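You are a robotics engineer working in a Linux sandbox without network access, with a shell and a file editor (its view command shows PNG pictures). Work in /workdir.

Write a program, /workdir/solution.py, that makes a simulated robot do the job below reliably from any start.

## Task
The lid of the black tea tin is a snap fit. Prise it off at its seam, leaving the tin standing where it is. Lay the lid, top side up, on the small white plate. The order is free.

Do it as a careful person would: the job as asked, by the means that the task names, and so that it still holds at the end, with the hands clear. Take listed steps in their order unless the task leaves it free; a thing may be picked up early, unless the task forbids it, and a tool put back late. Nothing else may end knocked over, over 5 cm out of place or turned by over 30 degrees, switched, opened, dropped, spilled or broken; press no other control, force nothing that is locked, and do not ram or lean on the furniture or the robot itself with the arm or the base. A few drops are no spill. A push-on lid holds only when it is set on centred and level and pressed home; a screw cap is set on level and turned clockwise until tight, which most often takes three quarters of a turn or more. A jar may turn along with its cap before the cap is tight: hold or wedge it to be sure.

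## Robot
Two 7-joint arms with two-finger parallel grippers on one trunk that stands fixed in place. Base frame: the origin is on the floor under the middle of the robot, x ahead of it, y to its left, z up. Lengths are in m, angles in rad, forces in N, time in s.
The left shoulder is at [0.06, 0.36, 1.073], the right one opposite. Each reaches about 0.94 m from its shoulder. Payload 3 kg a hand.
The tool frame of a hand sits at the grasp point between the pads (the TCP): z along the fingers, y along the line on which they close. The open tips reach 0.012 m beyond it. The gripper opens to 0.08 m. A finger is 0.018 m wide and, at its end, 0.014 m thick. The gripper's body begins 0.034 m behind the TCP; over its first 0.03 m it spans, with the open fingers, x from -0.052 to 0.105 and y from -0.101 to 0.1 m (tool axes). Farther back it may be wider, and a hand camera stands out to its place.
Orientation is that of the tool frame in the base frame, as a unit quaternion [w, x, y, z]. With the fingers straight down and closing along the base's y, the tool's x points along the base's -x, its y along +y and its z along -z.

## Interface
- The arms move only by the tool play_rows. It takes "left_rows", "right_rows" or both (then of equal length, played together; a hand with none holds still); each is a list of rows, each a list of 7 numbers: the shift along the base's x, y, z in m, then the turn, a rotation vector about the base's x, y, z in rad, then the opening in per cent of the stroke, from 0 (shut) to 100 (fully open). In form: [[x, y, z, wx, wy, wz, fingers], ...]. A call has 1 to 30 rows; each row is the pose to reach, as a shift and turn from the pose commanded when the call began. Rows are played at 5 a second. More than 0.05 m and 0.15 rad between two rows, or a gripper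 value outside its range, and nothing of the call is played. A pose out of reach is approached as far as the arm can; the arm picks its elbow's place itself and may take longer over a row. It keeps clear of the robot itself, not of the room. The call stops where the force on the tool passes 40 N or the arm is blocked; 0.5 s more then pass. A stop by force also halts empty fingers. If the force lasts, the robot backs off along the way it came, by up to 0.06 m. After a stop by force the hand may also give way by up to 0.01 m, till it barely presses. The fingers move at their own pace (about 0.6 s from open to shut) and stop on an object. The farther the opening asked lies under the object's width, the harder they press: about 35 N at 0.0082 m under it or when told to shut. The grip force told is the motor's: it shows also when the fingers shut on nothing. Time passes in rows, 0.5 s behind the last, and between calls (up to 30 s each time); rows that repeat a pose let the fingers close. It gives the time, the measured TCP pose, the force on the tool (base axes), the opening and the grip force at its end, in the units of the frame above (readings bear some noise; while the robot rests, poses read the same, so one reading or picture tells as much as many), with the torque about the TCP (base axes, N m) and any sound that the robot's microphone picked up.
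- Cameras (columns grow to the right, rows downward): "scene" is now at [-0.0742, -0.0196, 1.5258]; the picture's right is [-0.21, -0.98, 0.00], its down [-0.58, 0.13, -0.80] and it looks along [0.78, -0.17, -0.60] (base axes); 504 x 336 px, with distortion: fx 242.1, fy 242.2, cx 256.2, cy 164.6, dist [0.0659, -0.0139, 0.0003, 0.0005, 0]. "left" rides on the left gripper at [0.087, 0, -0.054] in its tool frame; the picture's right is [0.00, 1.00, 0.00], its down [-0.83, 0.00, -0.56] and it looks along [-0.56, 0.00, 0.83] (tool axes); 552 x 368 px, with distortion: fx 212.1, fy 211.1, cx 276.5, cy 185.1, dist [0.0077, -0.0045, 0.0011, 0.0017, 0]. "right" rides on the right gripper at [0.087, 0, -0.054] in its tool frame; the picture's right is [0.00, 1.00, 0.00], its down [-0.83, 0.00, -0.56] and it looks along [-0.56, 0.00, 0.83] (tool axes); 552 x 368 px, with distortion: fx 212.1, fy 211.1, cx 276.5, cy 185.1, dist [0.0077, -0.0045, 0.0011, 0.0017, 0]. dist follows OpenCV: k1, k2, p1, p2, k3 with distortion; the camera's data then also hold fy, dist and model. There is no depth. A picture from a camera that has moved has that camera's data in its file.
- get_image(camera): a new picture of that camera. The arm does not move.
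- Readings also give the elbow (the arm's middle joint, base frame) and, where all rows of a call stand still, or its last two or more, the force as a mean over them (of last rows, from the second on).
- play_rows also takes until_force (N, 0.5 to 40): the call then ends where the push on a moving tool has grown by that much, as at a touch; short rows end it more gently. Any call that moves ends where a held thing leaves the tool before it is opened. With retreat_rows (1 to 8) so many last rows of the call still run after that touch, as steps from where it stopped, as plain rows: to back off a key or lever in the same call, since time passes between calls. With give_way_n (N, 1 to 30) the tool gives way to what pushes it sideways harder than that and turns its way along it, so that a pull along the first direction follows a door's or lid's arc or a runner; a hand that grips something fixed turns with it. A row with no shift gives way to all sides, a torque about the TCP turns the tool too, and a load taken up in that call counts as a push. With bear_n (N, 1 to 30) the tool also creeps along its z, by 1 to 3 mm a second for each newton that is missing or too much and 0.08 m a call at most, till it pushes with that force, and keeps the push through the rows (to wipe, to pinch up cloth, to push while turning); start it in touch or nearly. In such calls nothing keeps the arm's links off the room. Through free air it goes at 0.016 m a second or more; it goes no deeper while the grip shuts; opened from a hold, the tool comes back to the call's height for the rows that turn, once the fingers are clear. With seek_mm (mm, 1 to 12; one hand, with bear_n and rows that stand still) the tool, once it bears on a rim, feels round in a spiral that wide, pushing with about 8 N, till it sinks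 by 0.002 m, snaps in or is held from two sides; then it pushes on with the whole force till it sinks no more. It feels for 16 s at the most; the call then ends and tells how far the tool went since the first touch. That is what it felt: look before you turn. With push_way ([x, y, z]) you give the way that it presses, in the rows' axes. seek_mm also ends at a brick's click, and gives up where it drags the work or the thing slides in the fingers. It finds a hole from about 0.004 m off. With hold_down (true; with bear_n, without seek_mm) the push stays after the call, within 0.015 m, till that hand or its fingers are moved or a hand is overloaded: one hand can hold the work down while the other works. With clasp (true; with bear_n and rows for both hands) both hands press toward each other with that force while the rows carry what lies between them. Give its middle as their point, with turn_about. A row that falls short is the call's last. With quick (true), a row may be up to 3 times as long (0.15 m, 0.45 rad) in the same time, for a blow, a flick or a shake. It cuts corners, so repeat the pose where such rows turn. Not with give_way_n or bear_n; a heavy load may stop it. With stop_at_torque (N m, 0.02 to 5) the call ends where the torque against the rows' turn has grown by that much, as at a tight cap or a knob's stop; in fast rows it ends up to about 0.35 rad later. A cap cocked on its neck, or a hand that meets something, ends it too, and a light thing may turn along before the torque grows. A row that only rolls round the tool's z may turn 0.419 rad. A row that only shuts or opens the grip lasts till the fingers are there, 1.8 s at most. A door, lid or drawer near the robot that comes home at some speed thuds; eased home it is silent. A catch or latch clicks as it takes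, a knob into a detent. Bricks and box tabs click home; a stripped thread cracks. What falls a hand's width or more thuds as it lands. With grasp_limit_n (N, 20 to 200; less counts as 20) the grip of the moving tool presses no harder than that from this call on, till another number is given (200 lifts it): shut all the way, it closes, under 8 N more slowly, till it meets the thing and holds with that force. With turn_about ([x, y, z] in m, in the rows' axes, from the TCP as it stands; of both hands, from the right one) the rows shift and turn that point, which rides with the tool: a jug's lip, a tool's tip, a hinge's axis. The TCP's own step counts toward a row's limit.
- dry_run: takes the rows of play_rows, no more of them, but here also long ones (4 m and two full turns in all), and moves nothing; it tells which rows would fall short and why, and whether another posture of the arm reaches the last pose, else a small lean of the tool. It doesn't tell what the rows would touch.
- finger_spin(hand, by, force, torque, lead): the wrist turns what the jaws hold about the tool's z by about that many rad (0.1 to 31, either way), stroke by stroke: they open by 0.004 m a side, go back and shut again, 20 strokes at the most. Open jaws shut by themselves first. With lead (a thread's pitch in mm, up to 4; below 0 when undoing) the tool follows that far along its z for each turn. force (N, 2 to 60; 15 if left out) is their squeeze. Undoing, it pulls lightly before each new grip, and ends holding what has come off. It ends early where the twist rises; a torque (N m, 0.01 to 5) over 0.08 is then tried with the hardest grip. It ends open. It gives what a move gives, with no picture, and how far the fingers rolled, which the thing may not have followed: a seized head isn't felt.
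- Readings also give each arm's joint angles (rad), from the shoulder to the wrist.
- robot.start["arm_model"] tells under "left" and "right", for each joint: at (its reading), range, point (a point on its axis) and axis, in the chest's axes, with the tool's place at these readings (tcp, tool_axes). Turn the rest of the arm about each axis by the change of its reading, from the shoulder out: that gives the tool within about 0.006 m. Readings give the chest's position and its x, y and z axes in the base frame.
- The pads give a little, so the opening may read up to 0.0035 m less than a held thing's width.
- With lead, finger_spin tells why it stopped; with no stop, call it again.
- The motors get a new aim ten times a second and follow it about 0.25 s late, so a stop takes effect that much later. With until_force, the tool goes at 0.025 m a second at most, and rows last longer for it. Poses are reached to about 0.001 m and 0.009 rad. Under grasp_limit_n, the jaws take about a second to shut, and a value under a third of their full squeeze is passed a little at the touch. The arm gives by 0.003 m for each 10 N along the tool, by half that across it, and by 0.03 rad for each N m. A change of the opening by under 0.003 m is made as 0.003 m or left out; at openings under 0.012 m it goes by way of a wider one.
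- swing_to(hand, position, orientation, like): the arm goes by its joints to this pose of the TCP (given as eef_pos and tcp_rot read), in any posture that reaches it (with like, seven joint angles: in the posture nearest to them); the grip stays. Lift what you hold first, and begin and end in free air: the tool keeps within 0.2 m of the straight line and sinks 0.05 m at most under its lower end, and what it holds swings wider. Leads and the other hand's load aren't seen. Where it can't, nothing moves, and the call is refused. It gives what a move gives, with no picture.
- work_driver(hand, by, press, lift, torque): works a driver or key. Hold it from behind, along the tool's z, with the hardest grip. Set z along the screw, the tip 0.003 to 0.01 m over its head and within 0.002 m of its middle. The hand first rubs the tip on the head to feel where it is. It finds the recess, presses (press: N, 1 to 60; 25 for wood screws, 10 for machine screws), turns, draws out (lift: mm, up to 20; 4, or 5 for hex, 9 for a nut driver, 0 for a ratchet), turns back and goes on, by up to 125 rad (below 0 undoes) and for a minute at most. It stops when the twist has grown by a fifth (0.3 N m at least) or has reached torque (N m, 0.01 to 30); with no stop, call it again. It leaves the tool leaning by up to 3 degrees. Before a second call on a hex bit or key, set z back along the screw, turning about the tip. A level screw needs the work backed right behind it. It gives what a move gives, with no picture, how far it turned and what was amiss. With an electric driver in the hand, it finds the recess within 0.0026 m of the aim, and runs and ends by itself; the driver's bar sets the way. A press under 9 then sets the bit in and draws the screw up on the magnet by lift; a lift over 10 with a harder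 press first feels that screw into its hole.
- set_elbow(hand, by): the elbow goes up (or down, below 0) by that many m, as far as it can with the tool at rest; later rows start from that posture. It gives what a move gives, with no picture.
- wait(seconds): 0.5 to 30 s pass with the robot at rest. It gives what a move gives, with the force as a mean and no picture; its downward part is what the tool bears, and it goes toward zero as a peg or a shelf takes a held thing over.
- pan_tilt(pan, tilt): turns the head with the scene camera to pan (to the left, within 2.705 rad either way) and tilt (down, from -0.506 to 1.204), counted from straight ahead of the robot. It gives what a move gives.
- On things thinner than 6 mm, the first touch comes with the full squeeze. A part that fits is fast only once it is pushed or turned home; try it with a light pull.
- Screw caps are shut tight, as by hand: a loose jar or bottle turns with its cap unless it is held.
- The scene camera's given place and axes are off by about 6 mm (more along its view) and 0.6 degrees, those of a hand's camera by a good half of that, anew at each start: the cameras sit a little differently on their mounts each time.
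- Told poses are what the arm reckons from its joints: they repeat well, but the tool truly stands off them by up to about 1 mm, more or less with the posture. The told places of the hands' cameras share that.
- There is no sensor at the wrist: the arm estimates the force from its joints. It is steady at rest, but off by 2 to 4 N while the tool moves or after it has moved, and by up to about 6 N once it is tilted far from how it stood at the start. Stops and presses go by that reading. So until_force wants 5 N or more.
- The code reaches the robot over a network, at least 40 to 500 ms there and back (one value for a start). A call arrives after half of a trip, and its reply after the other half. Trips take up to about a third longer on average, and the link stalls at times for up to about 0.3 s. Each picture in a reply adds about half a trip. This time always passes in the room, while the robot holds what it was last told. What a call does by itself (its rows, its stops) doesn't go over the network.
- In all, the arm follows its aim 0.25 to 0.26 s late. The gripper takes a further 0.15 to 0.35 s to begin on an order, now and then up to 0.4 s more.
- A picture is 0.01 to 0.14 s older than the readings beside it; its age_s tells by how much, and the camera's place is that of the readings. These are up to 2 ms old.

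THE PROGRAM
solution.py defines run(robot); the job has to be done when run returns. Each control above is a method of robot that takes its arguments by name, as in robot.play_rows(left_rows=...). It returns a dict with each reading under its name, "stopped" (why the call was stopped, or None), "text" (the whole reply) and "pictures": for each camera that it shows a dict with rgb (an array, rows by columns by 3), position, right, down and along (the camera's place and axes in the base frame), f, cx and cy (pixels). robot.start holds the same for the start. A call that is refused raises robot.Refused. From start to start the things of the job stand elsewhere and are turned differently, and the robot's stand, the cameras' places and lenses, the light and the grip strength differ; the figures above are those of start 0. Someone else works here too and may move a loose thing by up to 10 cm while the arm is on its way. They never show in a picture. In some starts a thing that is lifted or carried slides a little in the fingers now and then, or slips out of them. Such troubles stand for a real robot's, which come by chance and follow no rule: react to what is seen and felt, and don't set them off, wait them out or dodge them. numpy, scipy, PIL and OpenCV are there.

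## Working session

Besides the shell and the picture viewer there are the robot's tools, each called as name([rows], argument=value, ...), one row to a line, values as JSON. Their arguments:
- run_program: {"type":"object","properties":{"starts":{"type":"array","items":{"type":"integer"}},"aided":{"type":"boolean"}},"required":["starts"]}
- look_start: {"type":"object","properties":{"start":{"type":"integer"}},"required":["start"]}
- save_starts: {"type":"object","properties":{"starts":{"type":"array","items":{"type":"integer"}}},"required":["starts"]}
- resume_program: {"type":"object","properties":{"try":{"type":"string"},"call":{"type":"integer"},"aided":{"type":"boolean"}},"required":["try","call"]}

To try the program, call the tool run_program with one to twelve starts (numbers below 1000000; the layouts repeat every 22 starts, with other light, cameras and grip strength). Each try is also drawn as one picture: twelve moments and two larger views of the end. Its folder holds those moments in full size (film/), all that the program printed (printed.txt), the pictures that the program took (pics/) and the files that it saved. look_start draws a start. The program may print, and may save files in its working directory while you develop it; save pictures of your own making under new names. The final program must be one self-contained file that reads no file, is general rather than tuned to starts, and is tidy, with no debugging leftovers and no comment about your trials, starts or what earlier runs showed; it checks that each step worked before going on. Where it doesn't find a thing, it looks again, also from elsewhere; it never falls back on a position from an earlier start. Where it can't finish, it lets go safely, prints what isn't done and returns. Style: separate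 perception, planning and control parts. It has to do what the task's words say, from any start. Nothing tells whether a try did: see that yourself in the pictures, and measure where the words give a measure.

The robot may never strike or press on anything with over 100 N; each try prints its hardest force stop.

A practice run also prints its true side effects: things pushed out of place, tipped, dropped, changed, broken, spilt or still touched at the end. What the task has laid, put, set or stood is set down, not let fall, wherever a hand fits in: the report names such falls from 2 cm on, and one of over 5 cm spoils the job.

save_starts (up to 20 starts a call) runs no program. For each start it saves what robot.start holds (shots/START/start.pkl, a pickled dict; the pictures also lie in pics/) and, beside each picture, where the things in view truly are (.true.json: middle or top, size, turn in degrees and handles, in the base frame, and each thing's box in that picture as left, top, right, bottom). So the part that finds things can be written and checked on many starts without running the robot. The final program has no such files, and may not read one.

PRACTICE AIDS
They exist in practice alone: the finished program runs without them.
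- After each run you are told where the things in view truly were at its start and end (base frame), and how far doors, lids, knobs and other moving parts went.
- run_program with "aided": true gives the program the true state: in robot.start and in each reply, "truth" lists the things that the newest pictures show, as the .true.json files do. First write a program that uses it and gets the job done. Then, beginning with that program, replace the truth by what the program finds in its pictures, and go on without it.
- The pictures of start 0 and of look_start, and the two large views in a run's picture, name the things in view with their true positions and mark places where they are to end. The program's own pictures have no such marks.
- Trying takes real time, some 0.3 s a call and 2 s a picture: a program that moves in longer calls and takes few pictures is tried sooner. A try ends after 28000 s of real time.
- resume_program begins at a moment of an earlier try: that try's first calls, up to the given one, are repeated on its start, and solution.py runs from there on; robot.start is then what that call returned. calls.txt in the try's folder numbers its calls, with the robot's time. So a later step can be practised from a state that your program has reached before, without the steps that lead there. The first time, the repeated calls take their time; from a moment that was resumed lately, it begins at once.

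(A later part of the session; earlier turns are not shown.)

```bash
cd /workdir && cat dev/parts/d_control.py
```

```text
# ------------------------------------------------------------------- control

class Link:
    """Calls to the robot. Keeps the newest readings and whether the lid was last
    heard to pop off or to snap on."""

    def __init__(self, robot):
        self.robot, self.state, self.lid_loose = robot, robot.start, False

    def call(self, name, **arguments):
        try:
            reply = getattr(self.robot, name)(**arguments)
        except self.robot.Refused as refusal:
            raise Trouble(f"{name} was refused: {refusal}") from refusal
        self.state = {**self.state, **reply}
        for line in reply["text"].splitlines():
            if line.startswith("heard"):
                for sound in re.findall(r"pop|snap", line):
                    self.lid_loose = sound == "pop"
        return reply

    def picture(self, camera):
        return self.call("get_image", camera=camera)["pictures"][camera]


class Hand:
    """One arm with its gripper and camera."""

    def __init__(self, link, side):
        self.link, self.side = link, side
        self.arm = ArmModel(link.state, side)
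        self.aim, self.jaws = self.pose, 100.0
        self.mount = calibrate_mount(link.state["pictures"][side], self.pose, self.opening)

    @property
    def pose(self):
        return tool_pose(self.link.state, self.side)

    @property
    def opening(self):
        return self.link.state[self.side + "_opening"]

    @property
    def posture(self):
        return np.array(self.link.state[self.side + "_joint angles"])

    def look(self):
        picture, tool = self.link.picture(self.side), self.pose
        view = View(picture, Pose(tool.position + tool.rotation @ self.mount.position,
                                  tool.rotation @ self.mount.rotation))
        view.hide_fingers(tool, self.opening)
        return view

    def row(self, pose):
        twist = Rotation.from_matrix(pose.rotation @ self.aim.rotation.T).as_rotvec()
        return [float(v) for v in (*(pose.position - self.aim.position), *twist, self.jaws)]

    def play(self, poses, **options):
        """Play poses as rows. Tells why they were stopped, or None."""
        for first in range(0, len(poses), 30):
            batch = poses[first:first + 30]
            reply = self.link.call("play_rows", **{self.side + "_rows": [self.row(p) for p in batch]}, **options)
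            if reply["stopped"]:
                self.aim = self.pose
                return reply["stopped"]
            self.aim = batch[-1]
        return None

    def line(self, poses, speed):
        """Rows along straight ways through poses, with one of rest at the end."""
        rows = []
        for start, end in zip([self.aim, *poses], poses):
            count = int(separation(start, end) / (0.2 * speed)) + 1
            rows += [between(start, end, k / count) for k in range(1, count + 1)]
        return rows + rows[-1:]

    def follow(self, poses, speed, **options):
        stopped = self.play(self.line(poses, speed), **options)
        error = np.linalg.norm(self.pose.position - poses[-1].position)
        if error > 0.004:
            self.aim = self.pose
        if stopped or error > 0.008:
            raise Trouble(f"the {self.side} hand did not get where it should ({stopped or 'fell short'})")

    def retrace(self, poses, speed):
        """Go back along a path from where the hand stopped on it."""
        reached = np.argmin([separation(pose, self.pose) for pose in poses])
        self.follow(poses[reached::-1], speed)

    def move(self, pose, speed=0.2, **options):
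        self.follow([pose], speed, **options)

    def feel_to(self, pose, speed=0.025):
        """Move where something may be in the way, and give up at a touch."""
        self.move(pose, speed, until_force=8)

    def try_to(self, pose, speed):
        """Move as far toward a pose as the arm can."""
        self.play(self.line([pose], speed))
        if np.linalg.norm(self.pose.position - pose.position) > 0.004:
            self.aim = self.pose

    def settle(self, pose, speed=0.1, tolerance=0.0008):
        """Move through free air and take out what error remains, but force nothing."""
        self.move(pose, speed)
        held_up = 0.0
        for _ in range(4):
            error = self.pose.position - pose.position
            if np.linalg.norm(error) < tolerance:
                return
            held_up += error[2]
            if held_up > 0.003:
                raise Trouble(f"something is in the {self.side} hand's way")
            self.aim = Pose(self.pose.position, self.aim.rotation)
            self.move(pose)

    def lower_to_touch(self, depth, speed=0.006):
        """Go down slowly; tells whether something was met within that depth."""
        return bool(self.play(self.line([shifted(self.aim, -depth * UP)], speed), until_force=5))

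    def set_jaws(self, opening):
        if opening != self.jaws:
            self.jaws = float(opening)
            self.play([self.aim] * 5)

    def swing(self, pose, posture=None):
        like = {} if posture is None else {"like": [float(q) for q in posture]}
        x, y, z, w = Rotation.from_matrix(pose.rotation).as_quat()
        reply = self.link.call("swing_to", hand=self.side, position=[float(v) for v in pose.position],
                               orientation=[float(v) for v in (w, x, y, z)], **like)
        self.aim = self.pose
        if reply["stopped"] or np.linalg.norm(self.pose.position - pose.position) > 0.01:
            raise Trouble(f"the {self.side} arm's swing ended early ({reply['stopped']})")
        self.aim = pose

    def rise(self):
        """Go up from the work, as far as the arm can, to where it may swing."""
        if self.aim.position[2] < STAGE_HEIGHT - 0.02:
            self.try_to(shifted(self.aim, 0.04 * UP), 0.1)
            self.try_to(staged(self.aim), 0.15)

    def park(self):
        parked = park_pose(self.side)
        if np.linalg.norm(self.aim.position - parked.position) < 0.01:
            return
        if np.allclose(self.aim.rotation, parked.rotation, atol=0.1):
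            self.move(parked)
        else:
            self.rise()
            self.swing(parked, self.arm.solve(parked, self.arm.zero[None], 40)[0])


def required(plan):
    if not plan:
        raise Trouble("no hand reaches the lid where it lies")
    return plan


class Job:
    """The steps of the job. Each begins with a fresh look at how things stand."""

    def __init__(self, robot):
        self.link = Link(robot)
        self.hands = {side: Hand(self.link, side) for side in SIDES}
        self.plan = Planner([hand.arm for hand in self.hands.values()])
        self.lid = None
        self.tip_heading = 0.0  # which way the lid tips, should it stay cocked on the tin
        self.lid_handled = self.lid_cocked = self.lid_laid = False
        self.side_up = "top"    # or "inside"; None when the lid has to be felt
        self.nudges = []        # where the plate stood at each nudge since the lid fell
        self.last_view = None   # the newest one from above

    def do(self):
        """Work on until the lid has been laid on the plate and is seen lying there.
        Gives None then, or else the trouble that made it give up."""
        trouble, repeats = "the lid did not stay where it was laid", 0
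        for _ in range(40):
            try:
                self.survey()
                if self.lid_laid and self.on_plate():
                    return None
                self.next_step()
            except Trouble as error:
                repeats = repeats + 1 if str(error) == trouble else 0
                trouble = str(error)
                if repeats == 5:
                    break
        return trouble

    def next_step(self):
        if not self.link.lid_loose:
            self.prise()
        elif self.side_up is None and on_plate_slope(self.lid, self.plan.plate, 0.006 * len(self.nudges)):
            self.nudge()
        elif self.side_up is None:
            self.feel()
        elif self.side_up == "top" and (leg := self.plan.carry(self.lid)):
            self.carry(*leg)
        elif self.side_up == "top" and self.on_plate():
            self.lid_laid = True
        elif self.side_up == "inside" and not self.on_plate() and (flip := self.plan.flip(self.lid)):
            self.flip(*flip)
        elif stroke := self.plan.slide(self.lid, self.side_up, choosy=True):
            self.slide(stroke)
        elif self.side_up == "inside" and (leg := self.plan.fetch(self.lid)):
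            self.carry(*leg)
        else:
            self.slide(self.plan.slide(self.lid, self.side_up, choosy=False))

    def on_tin(self):
        return self.lid.centre[2] > SEAM

    def on_plate(self):
        return np.linalg.norm(flat(self.lid.centre - self.plan.plate)) < 0.05

    def only(self, side):
        """One hand, with the other out of its way."""
        for other in self.hands.values():
            if other.side != side:
                other.park()
        return self.hands.get(side)

    def view_of(self, point):
        arm = min(self.plan.arms, key=lambda arm: np.linalg.norm(point - arm.shoulder))
        hand = self.only(arm.side)
        hand.move(viewing_pose(arm, point))
        self.last_view = hand.look()
        return self.last_view

    def search(self, spot, find, overview):
        """Spot a thing in the overview and make sure of it from close by. Failing
        that, look for it from several places along the counter. Gives it, or None."""
        places = (WORK_MIDDLE + [x, y, 0] for x in (-0.12, 0.12) for y in (-0.3, 0, 0.3))
        for view in chain([View(overview)], map(self.view_of, places)):
            for rough in spot(view):
                found = find(self.view_of(rough), rough)
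                if found:
                    return found
        return None

    def search_plate(self, overview):
        return self.search(lambda view: spot_plate(view, WORK_MIDDLE, WORK_HALF),
                           lambda view, rough: find_plate(view, rough, NEAR), overview)

    def search_on_tin(self, overview):
        top = TIN_TOP if self.link.lid_loose else TIN_TOP - BEAD
        return self.search(lambda view: spot_lid(view, top, WORK_MIDDLE, WORK_HALF),
                           lambda view, rough: find_lid(view, top, rough), overview)

    def search_off_tin(self, overview):
        def spot(view):
            view.hide_box(self.plan.tin, 0, 0.05, COUNTER, TIN_TOP)
            return spot_lid(view, COUNTER + LID_HEIGHT, WORK_MIDDLE, WORK_HALF)

        def find(view, rough):
            view.hide_box(self.plan.tin, 0, 0.05, COUNTER, TIN_TOP)
            lid = find_lid(view, COUNTER + LID_HEIGHT, rough)
            if lid and np.linalg.norm(flat(lid.centre - self.plan.plate)) < PLATE_RADIUS:
                return find_lid(view, PLATE_WELL + LID_HEIGHT, lid.centre) or lid
            return lid

        return self.search(spot, find, overview)

    def survey(self):
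        """Find plate and lid. The open tin looks much like its lid, so a lid that
        has been handled is sought everywhere else first."""
        self.only(None)
        overview = self.link.picture("scene")
        plate = self.search_plate(overview)
        if not plate:
            raise Trouble("the plate was not found")
        self.plan.plate = plate.centre
        may_be_off = self.lid_handled and self.link.lid_loose
        self.lid = (may_be_off and self.search_off_tin(overview)) or self.search_on_tin(overview)
        if not self.lid:
            raise Trouble("the lid was not found")
        if self.on_tin():
            self.plan.tin, self.side_up = flat(self.lid.centre), "top" if self.side_up else None
            if self.lid_cocked:
                self.lid = cocked(Found(self.lid.centre, self.tip_heading))
        self.note_cutlery(self.last_view)

    def note_cutlery(self, view):
        view.hide_box(self.plan.tin, 0, 0.055, COUNTER, TIN_TOP)
        view.hide_box(self.plan.plate, 0, PLATE_RADIUS + 0.005, COUNTER, PLATE_RIM)
        view.hide_box(self.lid.centre, self.lid.yaw, 0.05, COUNTER, PLATE_RIM + LID_HEIGHT)
        right, left = WORK_MIDDLE[1] - WORK_HALF[1], self.plan.plate[1]
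        self.plan.cutlery += find_cutlery(view, (COUNTER_FRONT + 0.22, (left + right) / 2), (0.21, (left - right) / 2))

    def stage(self, approach, pose):
        hand = self.only(approach.side)
        hand.swing(pose, approach.posture)
        return hand

    def sight(self, hand, tolerance=0.02):
        """Place the lid anew with the hand's camera; it has to lie about where it was planned for."""
        seen = track_lid(hand.look(), self.lid)
        turned = seen and wrap(seen.yaw - self.lid.yaw, np.pi / 2)
        if not seen or np.linalg.norm(seen.centre - self.lid.centre) > tolerance or abs(turned) > 0.2:
            raise Trouble("the lid is no longer where it was seen")
        self.lid = seen._replace(yaw=self.lid.yaw + turned)

    def prise(self):
        approach = self.plan.prise(self.lid)
        self.lid, self.tip_heading = Found(self.lid.centre, approach.heading), approach.heading
        self.side_up, self.lid_cocked = "top", False
        path = prise_path(self.lid)
        hand = self.stage(approach, path[0])
        try:
            for index in (1, 2):
                self.sight(hand)
                path = prise_path(self.lid)
                hand.settle(path[index], 0.15)
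            self.sight(hand, 0.012)
            hand.move(path[3], 0.05)
            hand.move(path[4], 0.02)
            self.lever(hand, path[4])
        finally:
            hand.set_jaws(100)
            if hand.aim.position[2] < TIN_TOP:
                self.back_off(hand, path[2])
            hand.try_to(path[0], 0.2)

    def back_off(self, hand, front):
        """Draw the open fingers out from under the rim, and see from the front how the lid sits."""
        hand.try_to(at_height(hand.aim, front.position[2]), 0.02)
        hand.try_to(drawn_back(hand.aim, 0.06), 0.06)
        hand.try_to(front, 0.1)
        self.lid_cocked = self.link.lid_loose and sits_cocked(hand.look(), self.lid)

    def lever(self, hand, grip):
        """Grip the tin under the rim, bear down a little and pitch until the lid
        pops. Then lift the rim clear of the bead, lest the lid slip back on."""
        hand.set_jaws(0)
        if abs(hand.opening - TIN_GRIP) > 0.002:
            raise Trouble("the fingers did not get round the tin")
        pressed, popped_at = shifted(grip, -0.002 * UP), np.inf
        for angle in np.radians(np.arange(6, 43, 6)):
            if hand.play([levered(pressed, angle - back) for back in np.radians([4, 2, 0, 0])]):
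                break
            if self.link.lid_loose:
                popped_at = min(popped_at, angle)
            if angle > popped_at + 0.2:
                break
        hand.move(hand.pose)
        hand.set_jaws(95)
        if self.link.lid_loose:
            hand.move(shifted(hand.aim, 0.003 * UP), 0.01)
        hand.move(shifted(hand.aim, -0.006 * UP), 0.01)
        if not self.link.lid_loose:
            raise Trouble("the lid did not come loose")

    @contextmanager
    def handling(self, approach, hold):
        """The hand, staged for a hold of the lid. If the work is broken off, it sets
        down what it still holds; in the end it lets go and rises."""
        self.lid = self.lid._replace(yaw=approach.heading)
        hand = self.stage(approach, pick_path(self.lid, hold)[0])
        self.lid_laid, self.lid_cocked, self.side_up, self.nudges = False, False, None, []
        try:
            yield hand
        finally:
            if self.holds_lid(hand, hold):
                hand.lower_to_touch(hand.aim.position[2] - COUNTER, 0.02)
            self.let_go(hand, hold)
            hand.rise()
            hand.set_jaws(100)

    @staticmethod
    def holds_lid(hand, hold):
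        return hand.jaws == 0 and abs(hand.opening - (WALL_GRIP if hold.wall else LID_GRIP)) < 0.0025

    @staticmethod
    def let_go(hand, hold):
        hand.set_jaws(50 if hold.wall else 100)

    def carry(self, approach, hold, drop):
        """Take the lid on one leg of its way."""
        with self.handling(approach, hold) as hand:
            take = self.pinch if hold.wall else self.pick
            take(hand, hold)
            way = bearing(drop.centre - self.lid.centre)
            self.tip_heading = way + wrap(self.lid.yaw - way, np.pi / 2)
            self.lay(hand, drop, hold)
            self.side_up = "inside" if hold.wall else "top"

    def straddle(self, hand, hold):
        """Get the fingertips down on either side of the lid's top. A short squeeze
        tells whether they are, and centres the lid between them. Gives the pose of the hold."""
        self.sight(hand)
        hand.settle(pick_path(self.lid, hold)[1])
        self.sight(hand)
        self.lid_handled = True
        hand.feel_to(pick_path(self.lid, hold)[2])
        for aside in (0, 0.001, -0.001):
            self.sight(hand)
            _, _, over, on = (shifted(pose, aside * pose.rotation[:, 1]) for pose in pick_path(self.lid, hold))
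            hand.settle(shifted(on, 0.0055 * UP), 0.02, 0.0003)
            hand.move(shifted(on, 0.001 * UP), 0.01)
            hand.set_jaws(92)
            between_pads = abs(hand.opening - LID_GRIP) < 0.0015
            hand.set_jaws(100)
            if between_pads:
                return at_height(on, max(on.position[2], hand.pose.position[2] - 0.002))
            hand.move(over, 0.02)
        raise Trouble("the fingers did not get round the lid")

    def pick(self, hand, hold):
        """Take the lid by its top, with both fingertips standing on its shoulders."""
        on = self.straddle(hand, hold)
        hand.move(shifted(on, -0.0015 * UP), 0.005)
        hand.set_jaws(92)
        if abs(hand.opening - LID_GRIP) > 0.0025:
            raise Trouble("the fingers missed the lid")
        hand.set_jaws(0)
        if not self.link.lid_loose:
            raise Trouble("the lid snapped back on")
        hand.move(shifted(on, 0.012 * UP), 0.02)

    def pinch(self, hand, hold):
        """Take an upturned lid by a wall, with one finger inside it."""
        hand.settle(shifted(hold_pose(self.lid, hold), 0.1 * UP))
        self.sight(hand)
        astride = hold_pose(self.lid, hold)
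        hand.set_jaws(30)
        hand.settle(shifted(astride, 0.03 * UP))
        hand.feel_to(shifted(astride, 0.006 * UP))
        hand.lower_to_touch(0.006)
        hand.set_jaws(0)
        if not self.holds_lid(hand, hold):
            raise Trouble("the fingers missed the lid's wall")

    def lay(self, hand, drop, hold):
        """Bring the lid low over its place, make sure of that, and set it down by touch."""
        for _ in range(4):
            hand.follow(carry_path(self.lid, drop, hold, self.plan.tin), 0.1)
            if not self.holds_lid(hand, hold):
                raise Trouble("the lid slipped out of the fingers")
            self.lid = Found(flat(drop.centre) + CARRY_TOPS[0] * UP, drop.yaw)
            onto_plate = drop.centre[2] > PLATE_RIM
            if not onto_plate or self.plate_stayed(hand):
                if self.touch_down(hand, hold_pose(drop, hold)) or onto_plate:
                    self.let_go(hand, hold)
                    hand.move(shifted(hand.aim, 0.016 * UP), 0.03)
                    self.lid_laid = onto_plate and not hold.wall
                    return
                self.plan.bad_spots.append(drop.centre)
            drop = self.plan.new_drop(hand.arm, self.lid, hand.posture, hold)
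        raise Trouble("no place for the lid could be made sure of")

    def plate_stayed(self, hand):
        """Look for the plate round the held lid, or else from the head, and note where it is."""
        view = hand.look()
        view.hide_box(self.lid.centre, self.lid.yaw, LID_HALF + 0.003, CARRY_TOPS[0] - LID_HEIGHT, CARRY_TOPS[0])
        seen = (find_plate(view, self.plan.plate, (0.13, 0.13))
                or find_plate(View(self.link.picture("scene")), WORK_MIDDLE, WORK_HALF))
        if not seen:
            raise Trouble("the plate is no longer where it was seen")
        stayed = np.linalg.norm(seen.centre - self.plan.plate) < 0.008
        self.plan.plate = seen.centre
        return stayed

    @staticmethod
    def touch_down(hand, down):
        """Lower the lid until it is felt to rest. Tells whether it lies as low as it should."""
        hand.feel_to(shifted(down, 0.016 * UP))
        for _ in range(3):
            hand.lower_to_touch(hand.aim.position[2] - down.position[2] + 0.008)
            if hand.pose.position[2] < down.position[2] + 0.003:
                return True
        return False

    @contextmanager
    def fingertips(self, plan):
        """The hand of a planned stroke, shut and over its beginning, and the rest of its path."""
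        approach, path = required(plan)
        hand = self.stage(approach, path[0])
        try:
            hand.set_jaws(0)
            hand.settle(path[1])
            yield hand, path[2:]
        finally:
            hand.rise()
            hand.set_jaws(100)

    def feel(self):
        """Touch the lid's middle. Its height tells whether the lid sits cocked on
        the tin or, where it has fallen, which side is up."""
        depth = 0 if self.on_tin() else LID_HEIGHT - LID_STEP
        with self.fingertips(self.plan.stroke([self.lid.centre - depth * UP])) as (hand, (lowest,)):
            hand.feel_to(shifted(lowest, 0.03 * UP))
            if not hand.lower_to_touch(0.04):
                raise Trouble("the lid was not felt where it was seen")
            height = hand.pose.position[2] - lowest.position[2]
            if self.on_tin():
                self.side_up, self.lid_cocked = "top", height > COCKED_RISE / 2
            else:
                self.side_up = "top" if height > depth / 2 else "inside"

    def nudge(self):
        """Push a lid that has fallen on the plate's rim to where it lies flat."""
        self.nudges.append(self.plan.plate)
        with self.fingertips(self.plan.nudge(self.lid, self.plan.plate - self.nudges[0])) as (hand, path):
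            hand.feel_to(path[0])
            hand.play(hand.line(path[1:], 0.02), until_force=8)

    def slide(self, stroke):
        """Press on a lid that cannot be taken where it lies, and draw it out into the open."""
        self.plan.bad_spots.append(self.lid.centre)
        with self.fingertips(stroke) as (hand, path):
            hand.feel_to(shifted(path[0], 0.025 * UP))
            if not hand.lower_to_touch(0.03):
                raise Trouble("the lid was not felt where it was seen")
            hand.follow([shifted(pose, -0.004 * UP) for pose in path], 0.025, until_force=20)

    def flip(self, approach, flip):
        """Turn an upturned lid over. The grip is eased while the lid pivots between the pads."""
        with self.handling(approach, flip.hold) as hand:
            self.pinch(hand, flip.hold)
            path = flip_path(self.lid, flip)
            try:
                hand.follow([*path.swerve, shifted(path.stand, 0.015 * UP)], 0.2)
                if not self.holds_lid(hand, flip.hold) or not hand.lower_to_touch(0.03):
                    raise Trouble("the lid could not be stood on its edge")
            except Trouble:
                if self.holds_lid(hand, flip.hold):
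                    hand.retrace(path.swerve, 0.2)
                raise
            hand.play(hand.line(path.lean, 0.015), grasp_limit_n=20)
            self.let_go(hand, flip.hold)
            hand.move(path.clear, 0.04, grasp_limit_n=200)


def run(robot):
    job = Job(robot)
    trouble = job.do()
    try:
        job.only(None)
    except Trouble as error:
        print("A hand could not be parked:", error)
    if trouble:
        undone = "laid on the plate" if job.link.lid_loose else "prised off or laid on the plate"
        print(f"Not done: the lid is not {undone}; {trouble}.")
```

```bash
cd /workdir && cat dev/parts/b_perception.py
```

```text
# ---------------------------------------------------------------- perception

class View:
    """A picture with its camera, which stands where it is told to or at a given pose."""

    def __init__(self, picture, camera=None):
        self.picture = picture
        self.rgb = np.asarray(picture["rgb"], np.float32)
        self.position, self.axes = camera or Pose(
            np.array(picture["position"], float),
            np.array([picture[k] for k in ("right", "down", "along")], float).T)
        self.free = np.ones(self.rgb.shape[:2], np.float32)

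    def project(self, points):
        """Pixels of points; those far outside the lens's field are put off the picture."""
        p = self.picture
        local = (points - self.position) @ self.axes
        depth = np.maximum(local[..., 2], 1e-4)
        x, y = local[..., 0] / depth, local[..., 1] / depth
        outside = x * x + y * y > 3.5
        r2 = np.minimum(x * x + y * y, 3.5)
        k1, k2, p1, p2, k3 = p.get("dist", (0,) * 5)
        gain = 1 + r2 * (k1 + r2 * (k2 + r2 * k3))
        u = x * gain + ~outside * (2 * p1 * x * y + p2 * (r2 + 2 * x * x))
        v = y * gain + ~outside * (2 * p2 * x * y + p1 * (r2 + 2 * y * y))
        pixels = np.stack([p["cx"] + p["f"] * u, p["cy"] + p.get("fy", p["f"]) * v], -1)
        return np.clip(pixels, -1e4, 1e4)

    def sample(self, image, points):
        """Values of an image at points of the room, and whether these are in view."""
        pixels = self.project(points)
        where = [pixels[..., 1], pixels[..., 0]]
        return (map_coordinates(image, where, order=1),
                map_coordinates(self.free, where, order=1) > 0.99)

    def hide(self, corners):
        """Leave out the pixels that a convex body covers."""
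        cv2.fillConvexPoly(self.free, cv2.convexHull(self.project(corners).astype(np.int32)), 0)

    def hide_fingers(self, tool, opening):
        for sign in (-1, 1):
            corners = [(x, sign * (opening / 2 + y), z)
                       for x in (-0.011, 0.011)
                       for y, z in ((-0.001, 0.014), (0.017, 0.014), (-0.001, -0.007),
                                    (0.006, -0.034), (0.034, -0.034))]
            self.hide(tool.position + np.array(corners) @ tool.rotation.T)

    def hide_box(self, centre, yaw, half, bottom, top):
        self.hide(np.array([flat(centre) + np.sqrt(2) * half * direction(yaw + np.pi / 4 * k) + z * UP
                            for k in (1, 3, 5, 7) for z in (bottom, top)]))

    def pixel_size(self, point):
        return np.linalg.norm(point - self.position) / self.picture["f"]


def calibrate_mount(picture, tool, opening):
    """A hand camera's pose in the tool frame, from where it sees the corner between
    the dark pad and the white back of each finger."""
    view = View(picture)
    shade = gaussian_filter(np.sqrt(view.rgb.mean(2)), 0.8)
    shifts = np.stack(np.meshgrid(*[np.arange(-26, 26, 0.25)] * 2), -1).reshape(-1, 2)
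    along = np.linspace(0.15, 0.8, 8)[:, None]
    corners, seen = [], []
    for sign in (-1, 1):
        corner = (PAD_CORNER + [0, opening / 2, 0]) * [1, sign, 1]
        border = np.vstack([corner + along * [0, 0, 0.016], corner + along * [-0.0175, 0, 0]])
        pixels = view.project(tool.position + border @ tool.rotation.T)
        u, v = (pixels[:, None] + shifts).transpose(2, 0, 1)
        step = (map_coordinates(shade, [v, u + sign], order=1)
                - map_coordinates(shade, [v, u - sign], order=1))
        corners.append(tool.position + tool.rotation @ corner)
        seen.append(view.project(corners[-1]) + shifts[np.sqrt(step.clip(0)).sum(0).argmax()])

    def camera(errors):
        return Pose(view.position + 0.003 * errors[:3], turn(0.004 * errors[3:]) @ view.axes)

    def misfit(errors):
        return np.r_[(View(picture, camera(errors)).project(np.array(corners)) - seen).ravel() / 0.3, errors]

    best = camera(least_squares(misfit, np.zeros(6)).x)
    return Pose(tool.rotation.T @ (best.position - tool.position), tool.rotation.T @ best.rotation)


def plan_view(view, image, middle, half, height, step):
    """An image seen from straight above, at a given height: points, values, visibility."""
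    xs, ys = (m + np.arange(-h, h + step / 2, step) for m, h in zip(middle, half))
    points = np.stack(np.meshgrid(xs, ys, [height], indexing="ij"), -1)[:, :, 0]
    return (points, *view.sample(image, points))


def masked_mean(values, visible, kernel, share):
    """Mean under a sliding kernel; NaN where less than `share` of it is in view."""
    kernel = (kernel / kernel.sum()).astype(np.float32)
    total, weight = (cv2.filter2D(a.astype(np.float32), -1, kernel, borderType=cv2.BORDER_CONSTANT)
                     for a in (values * visible, visible))
    return np.where(weight > share, total / np.maximum(weight, share), np.nan)


def kernel_offsets(reach, step):
    ticks = np.arange(-round(reach / step), round(reach / step) + 1) * step
    return np.stack(np.meshgrid(ticks, ticks, indexing="ij"), -1)


def edge_offsets(view, image, points, normals, reach):
    """Along each normal, how far off the image rises most, and by how much."""
    gap = max(0.0006, view.pixel_size(points.mean(0)))
    offsets = np.linspace(-reach, reach, 61)
    line = points[:, None] + offsets[:, None] * normals[:, None]
    inner, inner_seen = view.sample(image, line - gap * normals[:, None])
    outer, outer_seen = view.sample(image, line + gap * normals[:, None])
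    rise = (outer - inner) * (inner_seen & outer_seen).all(1, keepdims=True)
    return offsets[rise.argmax(1)], rise.max(1), (inner_seen & outer_seen).all(1)


def robust_solve(matrix, values, scale):
    """Least squares that disregards values lying well over `scale` off the fit."""
    solution = np.zeros(matrix.shape[1])
    for width in scale * np.array([8, 4, 2, 1, 1, 1]):
        weight = 1 / (1 + ((matrix @ solution - values) / width) ** 2)
        solution = np.linalg.solve((matrix.T * weight ** 2) @ matrix + 1e-6 * np.eye(len(solution)),
                                   (matrix.T * weight ** 2) @ values)
    return solution, np.abs(matrix @ solution - values) < 1.5 * scale


def lid_outline(lid):
    """Points round the top edge of a lid, and their outward normals."""
    straight = LID_HALF - LID_CORNER
    side = [([LID_HALF, t, 0], [1, 0, 0]) for t in np.linspace(-straight, straight, 17)]
    side += [([straight, straight, 0] + LID_CORNER * direction(a), direction(a))
             for a in np.linspace(0, np.pi / 2, 9)[1:-1]]
    points, normals = (np.vstack([np.array(part) @ turn((lid.yaw + k * np.pi / 2) * UP).T for k in range(4)])
                       for part in zip(*side))
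    return lid.centre + points + np.outer(points @ lid.slope, UP), normals


def counter_relative(view):
    """The picture's three colours as shares of the counter's own."""
    rgb = gaussian_filter(view.rgb, (0.6, 0.6, 0))
    points, _, visible = plan_view(view, view.free, WORK_MIDDLE, (0.22, 0.4), COUNTER, 0.005)
    u, v = np.round(view.project(points[visible])).astype(int).T
    counter = np.median(rgb[v, u] if len(u) > 50 else rgb.reshape(-1, 3), axis=0)
    return (rgb / counter).transpose(2, 0, 1)


def lid_shade(view):
    """High on the counter and low on the lid, whose black has a bluish sheen at
    some angles. Strong blue, like that of the tiles, counts as light."""
    red, green, blue = counter_relative(view)
    return (green - (blue - green).clip(0) + 4 * (green - red - 0.12).clip(0)).clip(0.1, 0.82)


def peaks(scores, points, middle, half, least):
    """The best few places of a score map within `half` of `middle`, best first."""
    scores = np.where((np.abs(points - middle)[..., :2] > half).any(-1), -1, np.nan_to_num(scores, nan=-1))
    places = []
    while scores.max() > least and len(places) < 3:
        places.append(points[np.unravel_index(scores.argmax(), scores.shape)])
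        scores[np.linalg.norm(points - places[-1], axis=-1) < 0.06] = -1
    return places


def spot_lid(view, top, middle, half):
    """Places where a dark patch of the lid's size stands out, its top at a given height."""
    step = 0.003
    points, shade, visible = plan_view(view, lid_shade(view), middle, np.add(half, 0.06), top, step)
    offsets = kernel_offsets(0.06, step)
    radius = np.linalg.norm(offsets, axis=-1)
    behind = (offsets * (offsets + (middle - view.position)[:2])).sum(-1) > 0
    scores = (masked_mean(shade, visible, (radius > 0.044) & (radius < 0.056) & behind, 0.4)
              - masked_mean(shade, visible, radius < 0.038, 0.7))
    return peaks(scores, points, middle, half, 0.22)


def lid_guesses(view, shade, spot, slope):
    """The few places and turns round a spot at which the lid's outline has most contrast."""
    gap = max(0.002, view.pixel_size(spot))
    shifts = np.pad(kernel_offsets(0.021, 0.003).reshape(-1, 1, 2), ((0, 0), (0, 0), (0, 1)))
    guesses = []
    for yaw in np.arange(0, np.pi / 2, np.pi / 24):
        points, normals = lid_outline(Found(spot, yaw, slope))
        far = ((points - view.position) * normals).sum(1) > -0.002
        (inner, inner_seen), (outer, outer_seen) = (
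            view.sample(shade, shifts + (points + sign * gap * normals)[far]) for sign in (-1, 1))
        contrast = (np.log(outer.clip(0.1) / inner.clip(0.1)).clip(-1, 1) * inner_seen * outer_seen).mean(1)
        guesses.append((contrast.max(), Found(spot + shifts[contrast.argmax(), 0], yaw, slope)))
    return [lid for _, lid in sorted(guesses, key=lambda guess: -guess[0])[:3]]


def fit_lid(view, shade, lid):
    """Fit the lid's outline where it borders on the background. Gives the share
    of that outline which the picture bears out, and the lid."""
    pixel = view.pixel_size(lid.centre)
    for reach in (0.005, 0.004, 0.003, 0.003):
        points, normals = lid_outline(lid)
        offset, rise, seen = edge_offsets(view, shade, points, normals, max(reach, 2 * pixel))
        seen &= ((points - view.position) * normals).sum(1) > -0.002
        used = seen & (rise > 0.08)
        if used.sum() < 25:
            return 0.0, lid
        lever = np.cross(points - lid.centre, normals)[:, 2] / LID_HALF
        matrix = np.column_stack([normals[:, :2], lever, np.ones(len(points))])[used]
        keep_size = [0, 0, 0, 2.0]
        change, agree = robust_solve(np.vstack([matrix, keep_size]), np.r_[offset[used], 0], 0.0003 + 0.4 * pixel)
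        lid = Found(lid.centre + [change[0], change[1], 0], lid.yaw + change[2] / LID_HALF, lid.slope)
    if abs(change[3]) > 0.002 + pixel:
        return 0.0, lid
    return (agree[:-1] * (rise[used] / 0.27).clip(0, 1)).sum() / seen.sum(), lid


def lid_fits(view, shade, rough, least):
    """The lids near a rough one, and as high as that, of whose outline the
    picture bears out at least a given share. The best comes first."""
    fits = [fit_lid(view, shade, guess) for spot in spot_lid(view, rough.centre[2], rough.centre, NEAR)
            for guess in lid_guesses(view, shade, spot, rough.slope)]
    return [lid for share, lid in sorted(fits, key=lambda fit: -fit[0]) if share > least]


def dark_share(view, shade, lid):
    """How much of what is in view inside a lid's outline is dark."""
    spokes = lid_outline(lid)[0] - lid.centre
    values, seen = view.sample(shade, lid.centre + np.multiply.outer([0.3, 0.55, 0.7, 0.85], spokes))
    return (seen & (values < 0.55)).sum() / max(1, seen.sum())


def find_lid(view, top, near):
    """The lid as seen from above, near a place and with its top at a given height, or None."""
    shade = lid_shade(view)
    lids = lid_fits(view, shade, Found(flat(near) + top * UP, 0.0), 0.5)
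    return next((lid for lid in lids if dark_share(view, shade, lid) > 0.75), None)


def track_lid(view, lid):
    """A known lid in a new picture, or None. Only its outline counts, since from
    close by its top mirrors the room."""
    return next(iter(lid_fits(view, lid_shade(view), lid, 0.4)), None)


def cocked(lid):
    """A lid on the tin, tipped along its heading so that its near wall stands on the brim."""
    ahead = direction(lid.yaw)
    return Found(flat(lid.centre) + 0.005 * ahead + (TIN_TOP + COCKED_RISE) * UP, lid.yaw, -COCKED_SLOPE * ahead)


def sits_cocked(view, lid):
    """Whether, seen from the front, the tin's bright neck shows where a level lid's black wall would be."""
    face = flat(lid.centre) - TIN_GRIP / 2 * direction(lid.yaw) + SEAM * UP
    neck = [face + aside * direction(lid.yaw + np.pi / 2) + height * UP
            for aside, height in product(np.linspace(-0.03, 0.03, 31), (0.006, 0.008, 0.010))]
    shade, seen = view.sample(lid_shade(view), np.array(neck))
    return (seen & (shade > 0.3)).mean() > 0.4


def whiteness(view):
    """High on the plate: the blue that the yellowish counter lacks, without the tiles' blue."""
    red, _, blue = counter_relative(view)
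    return np.log(np.minimum(blue, 1.6 * red).clip(0.5, 3.5))


def spot_plate(view, middle, half):
    """Places where a white disc of the plate's size stands out."""
    step = 0.005
    points, white, visible = plan_view(view, whiteness(view), middle, np.add(half, 0.13), PLATE_RIM, step)
    beyond = np.linalg.norm(kernel_offsets(0.125, step), axis=-1) - PLATE_RADIUS
    scores = (masked_mean(white, visible, (beyond > -0.03) & (beyond < -0.003), 0.3)
              - masked_mean(white, visible, (beyond > 0.003) & (beyond < 0.025), 0.25))
    return peaks(scores, points, middle, half, 0.15)


def fit_plate(view, white, centre):
    """Fit the plate's rim. Gives the share of it which the picture bears out, and the plate."""
    normals = np.array([direction(a) for a in np.arange(0, 2 * np.pi, np.pi / 60)])
    pixel = view.pixel_size(centre)
    for reach in (0.02, 0.01, 0.006):
        offset, fall, seen = edge_offsets(view, -white, centre + PLATE_RADIUS * normals, normals,
                                          max(reach, 2 * pixel))
        used = seen & (fall > 0.08)
        if used.sum() < 25:
            return 0.0, None
        matrix = np.column_stack([normals[:, :2], np.ones(len(normals))])[used]
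        keep_size = [0, 0, 2.0]
        change, agree = robust_solve(np.vstack([matrix, keep_size]), np.r_[offset[used], 0], 0.001 + 0.5 * pixel)
        centre = centre + [change[0], change[1], 0]
    if abs(change[2]) > 0.005 + pixel:
        return 0.0, None
    return agree[:-1].sum() / seen.sum(), Found(centre, 0.0)


def find_plate(view, middle, half):
    """The plate, within `half` of `middle`, or None."""
    white = whiteness(view)
    for spot in spot_plate(view, middle, half):
        share, plate = fit_plate(view, white, spot)
        if share > 0.6:
            return plate
    return None


def find_cutlery(view, middle, half):
    """Points along the thin grey strip that stands out most on the yellowish counter, if any does."""
    step = 0.002
    red, _, blue = counter_relative(view).clip(0.15)
    points, grey, visible = plan_view(view, np.log(blue / red), middle, half, COUNTER + 0.004, step)
    offsets, strips = kernel_offsets(0.054, step), []
    for heading in np.arange(0, np.pi, np.pi / 24):
        along, across = (offsets @ direction(angle)[:2] for angle in (heading, heading + np.pi / 2))
        left, strip, right = (masked_mean(grey, visible, (abs(along) < 0.05) & (abs(across - aside) < 0.0035), 0.9)
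                              for aside in (-0.011, 0, 0.011))
        scores = np.nan_to_num(strip - np.maximum(left, right))
        strips.append((scores.max(), points[np.unravel_index(scores.argmax(), scores.shape)], heading))
    score, place, heading = max(strips, key=lambda strip: strip[0])
    return [place + along * direction(heading) for along in np.linspace(-0.1, 0.1, 9) if score > 0.14]
```

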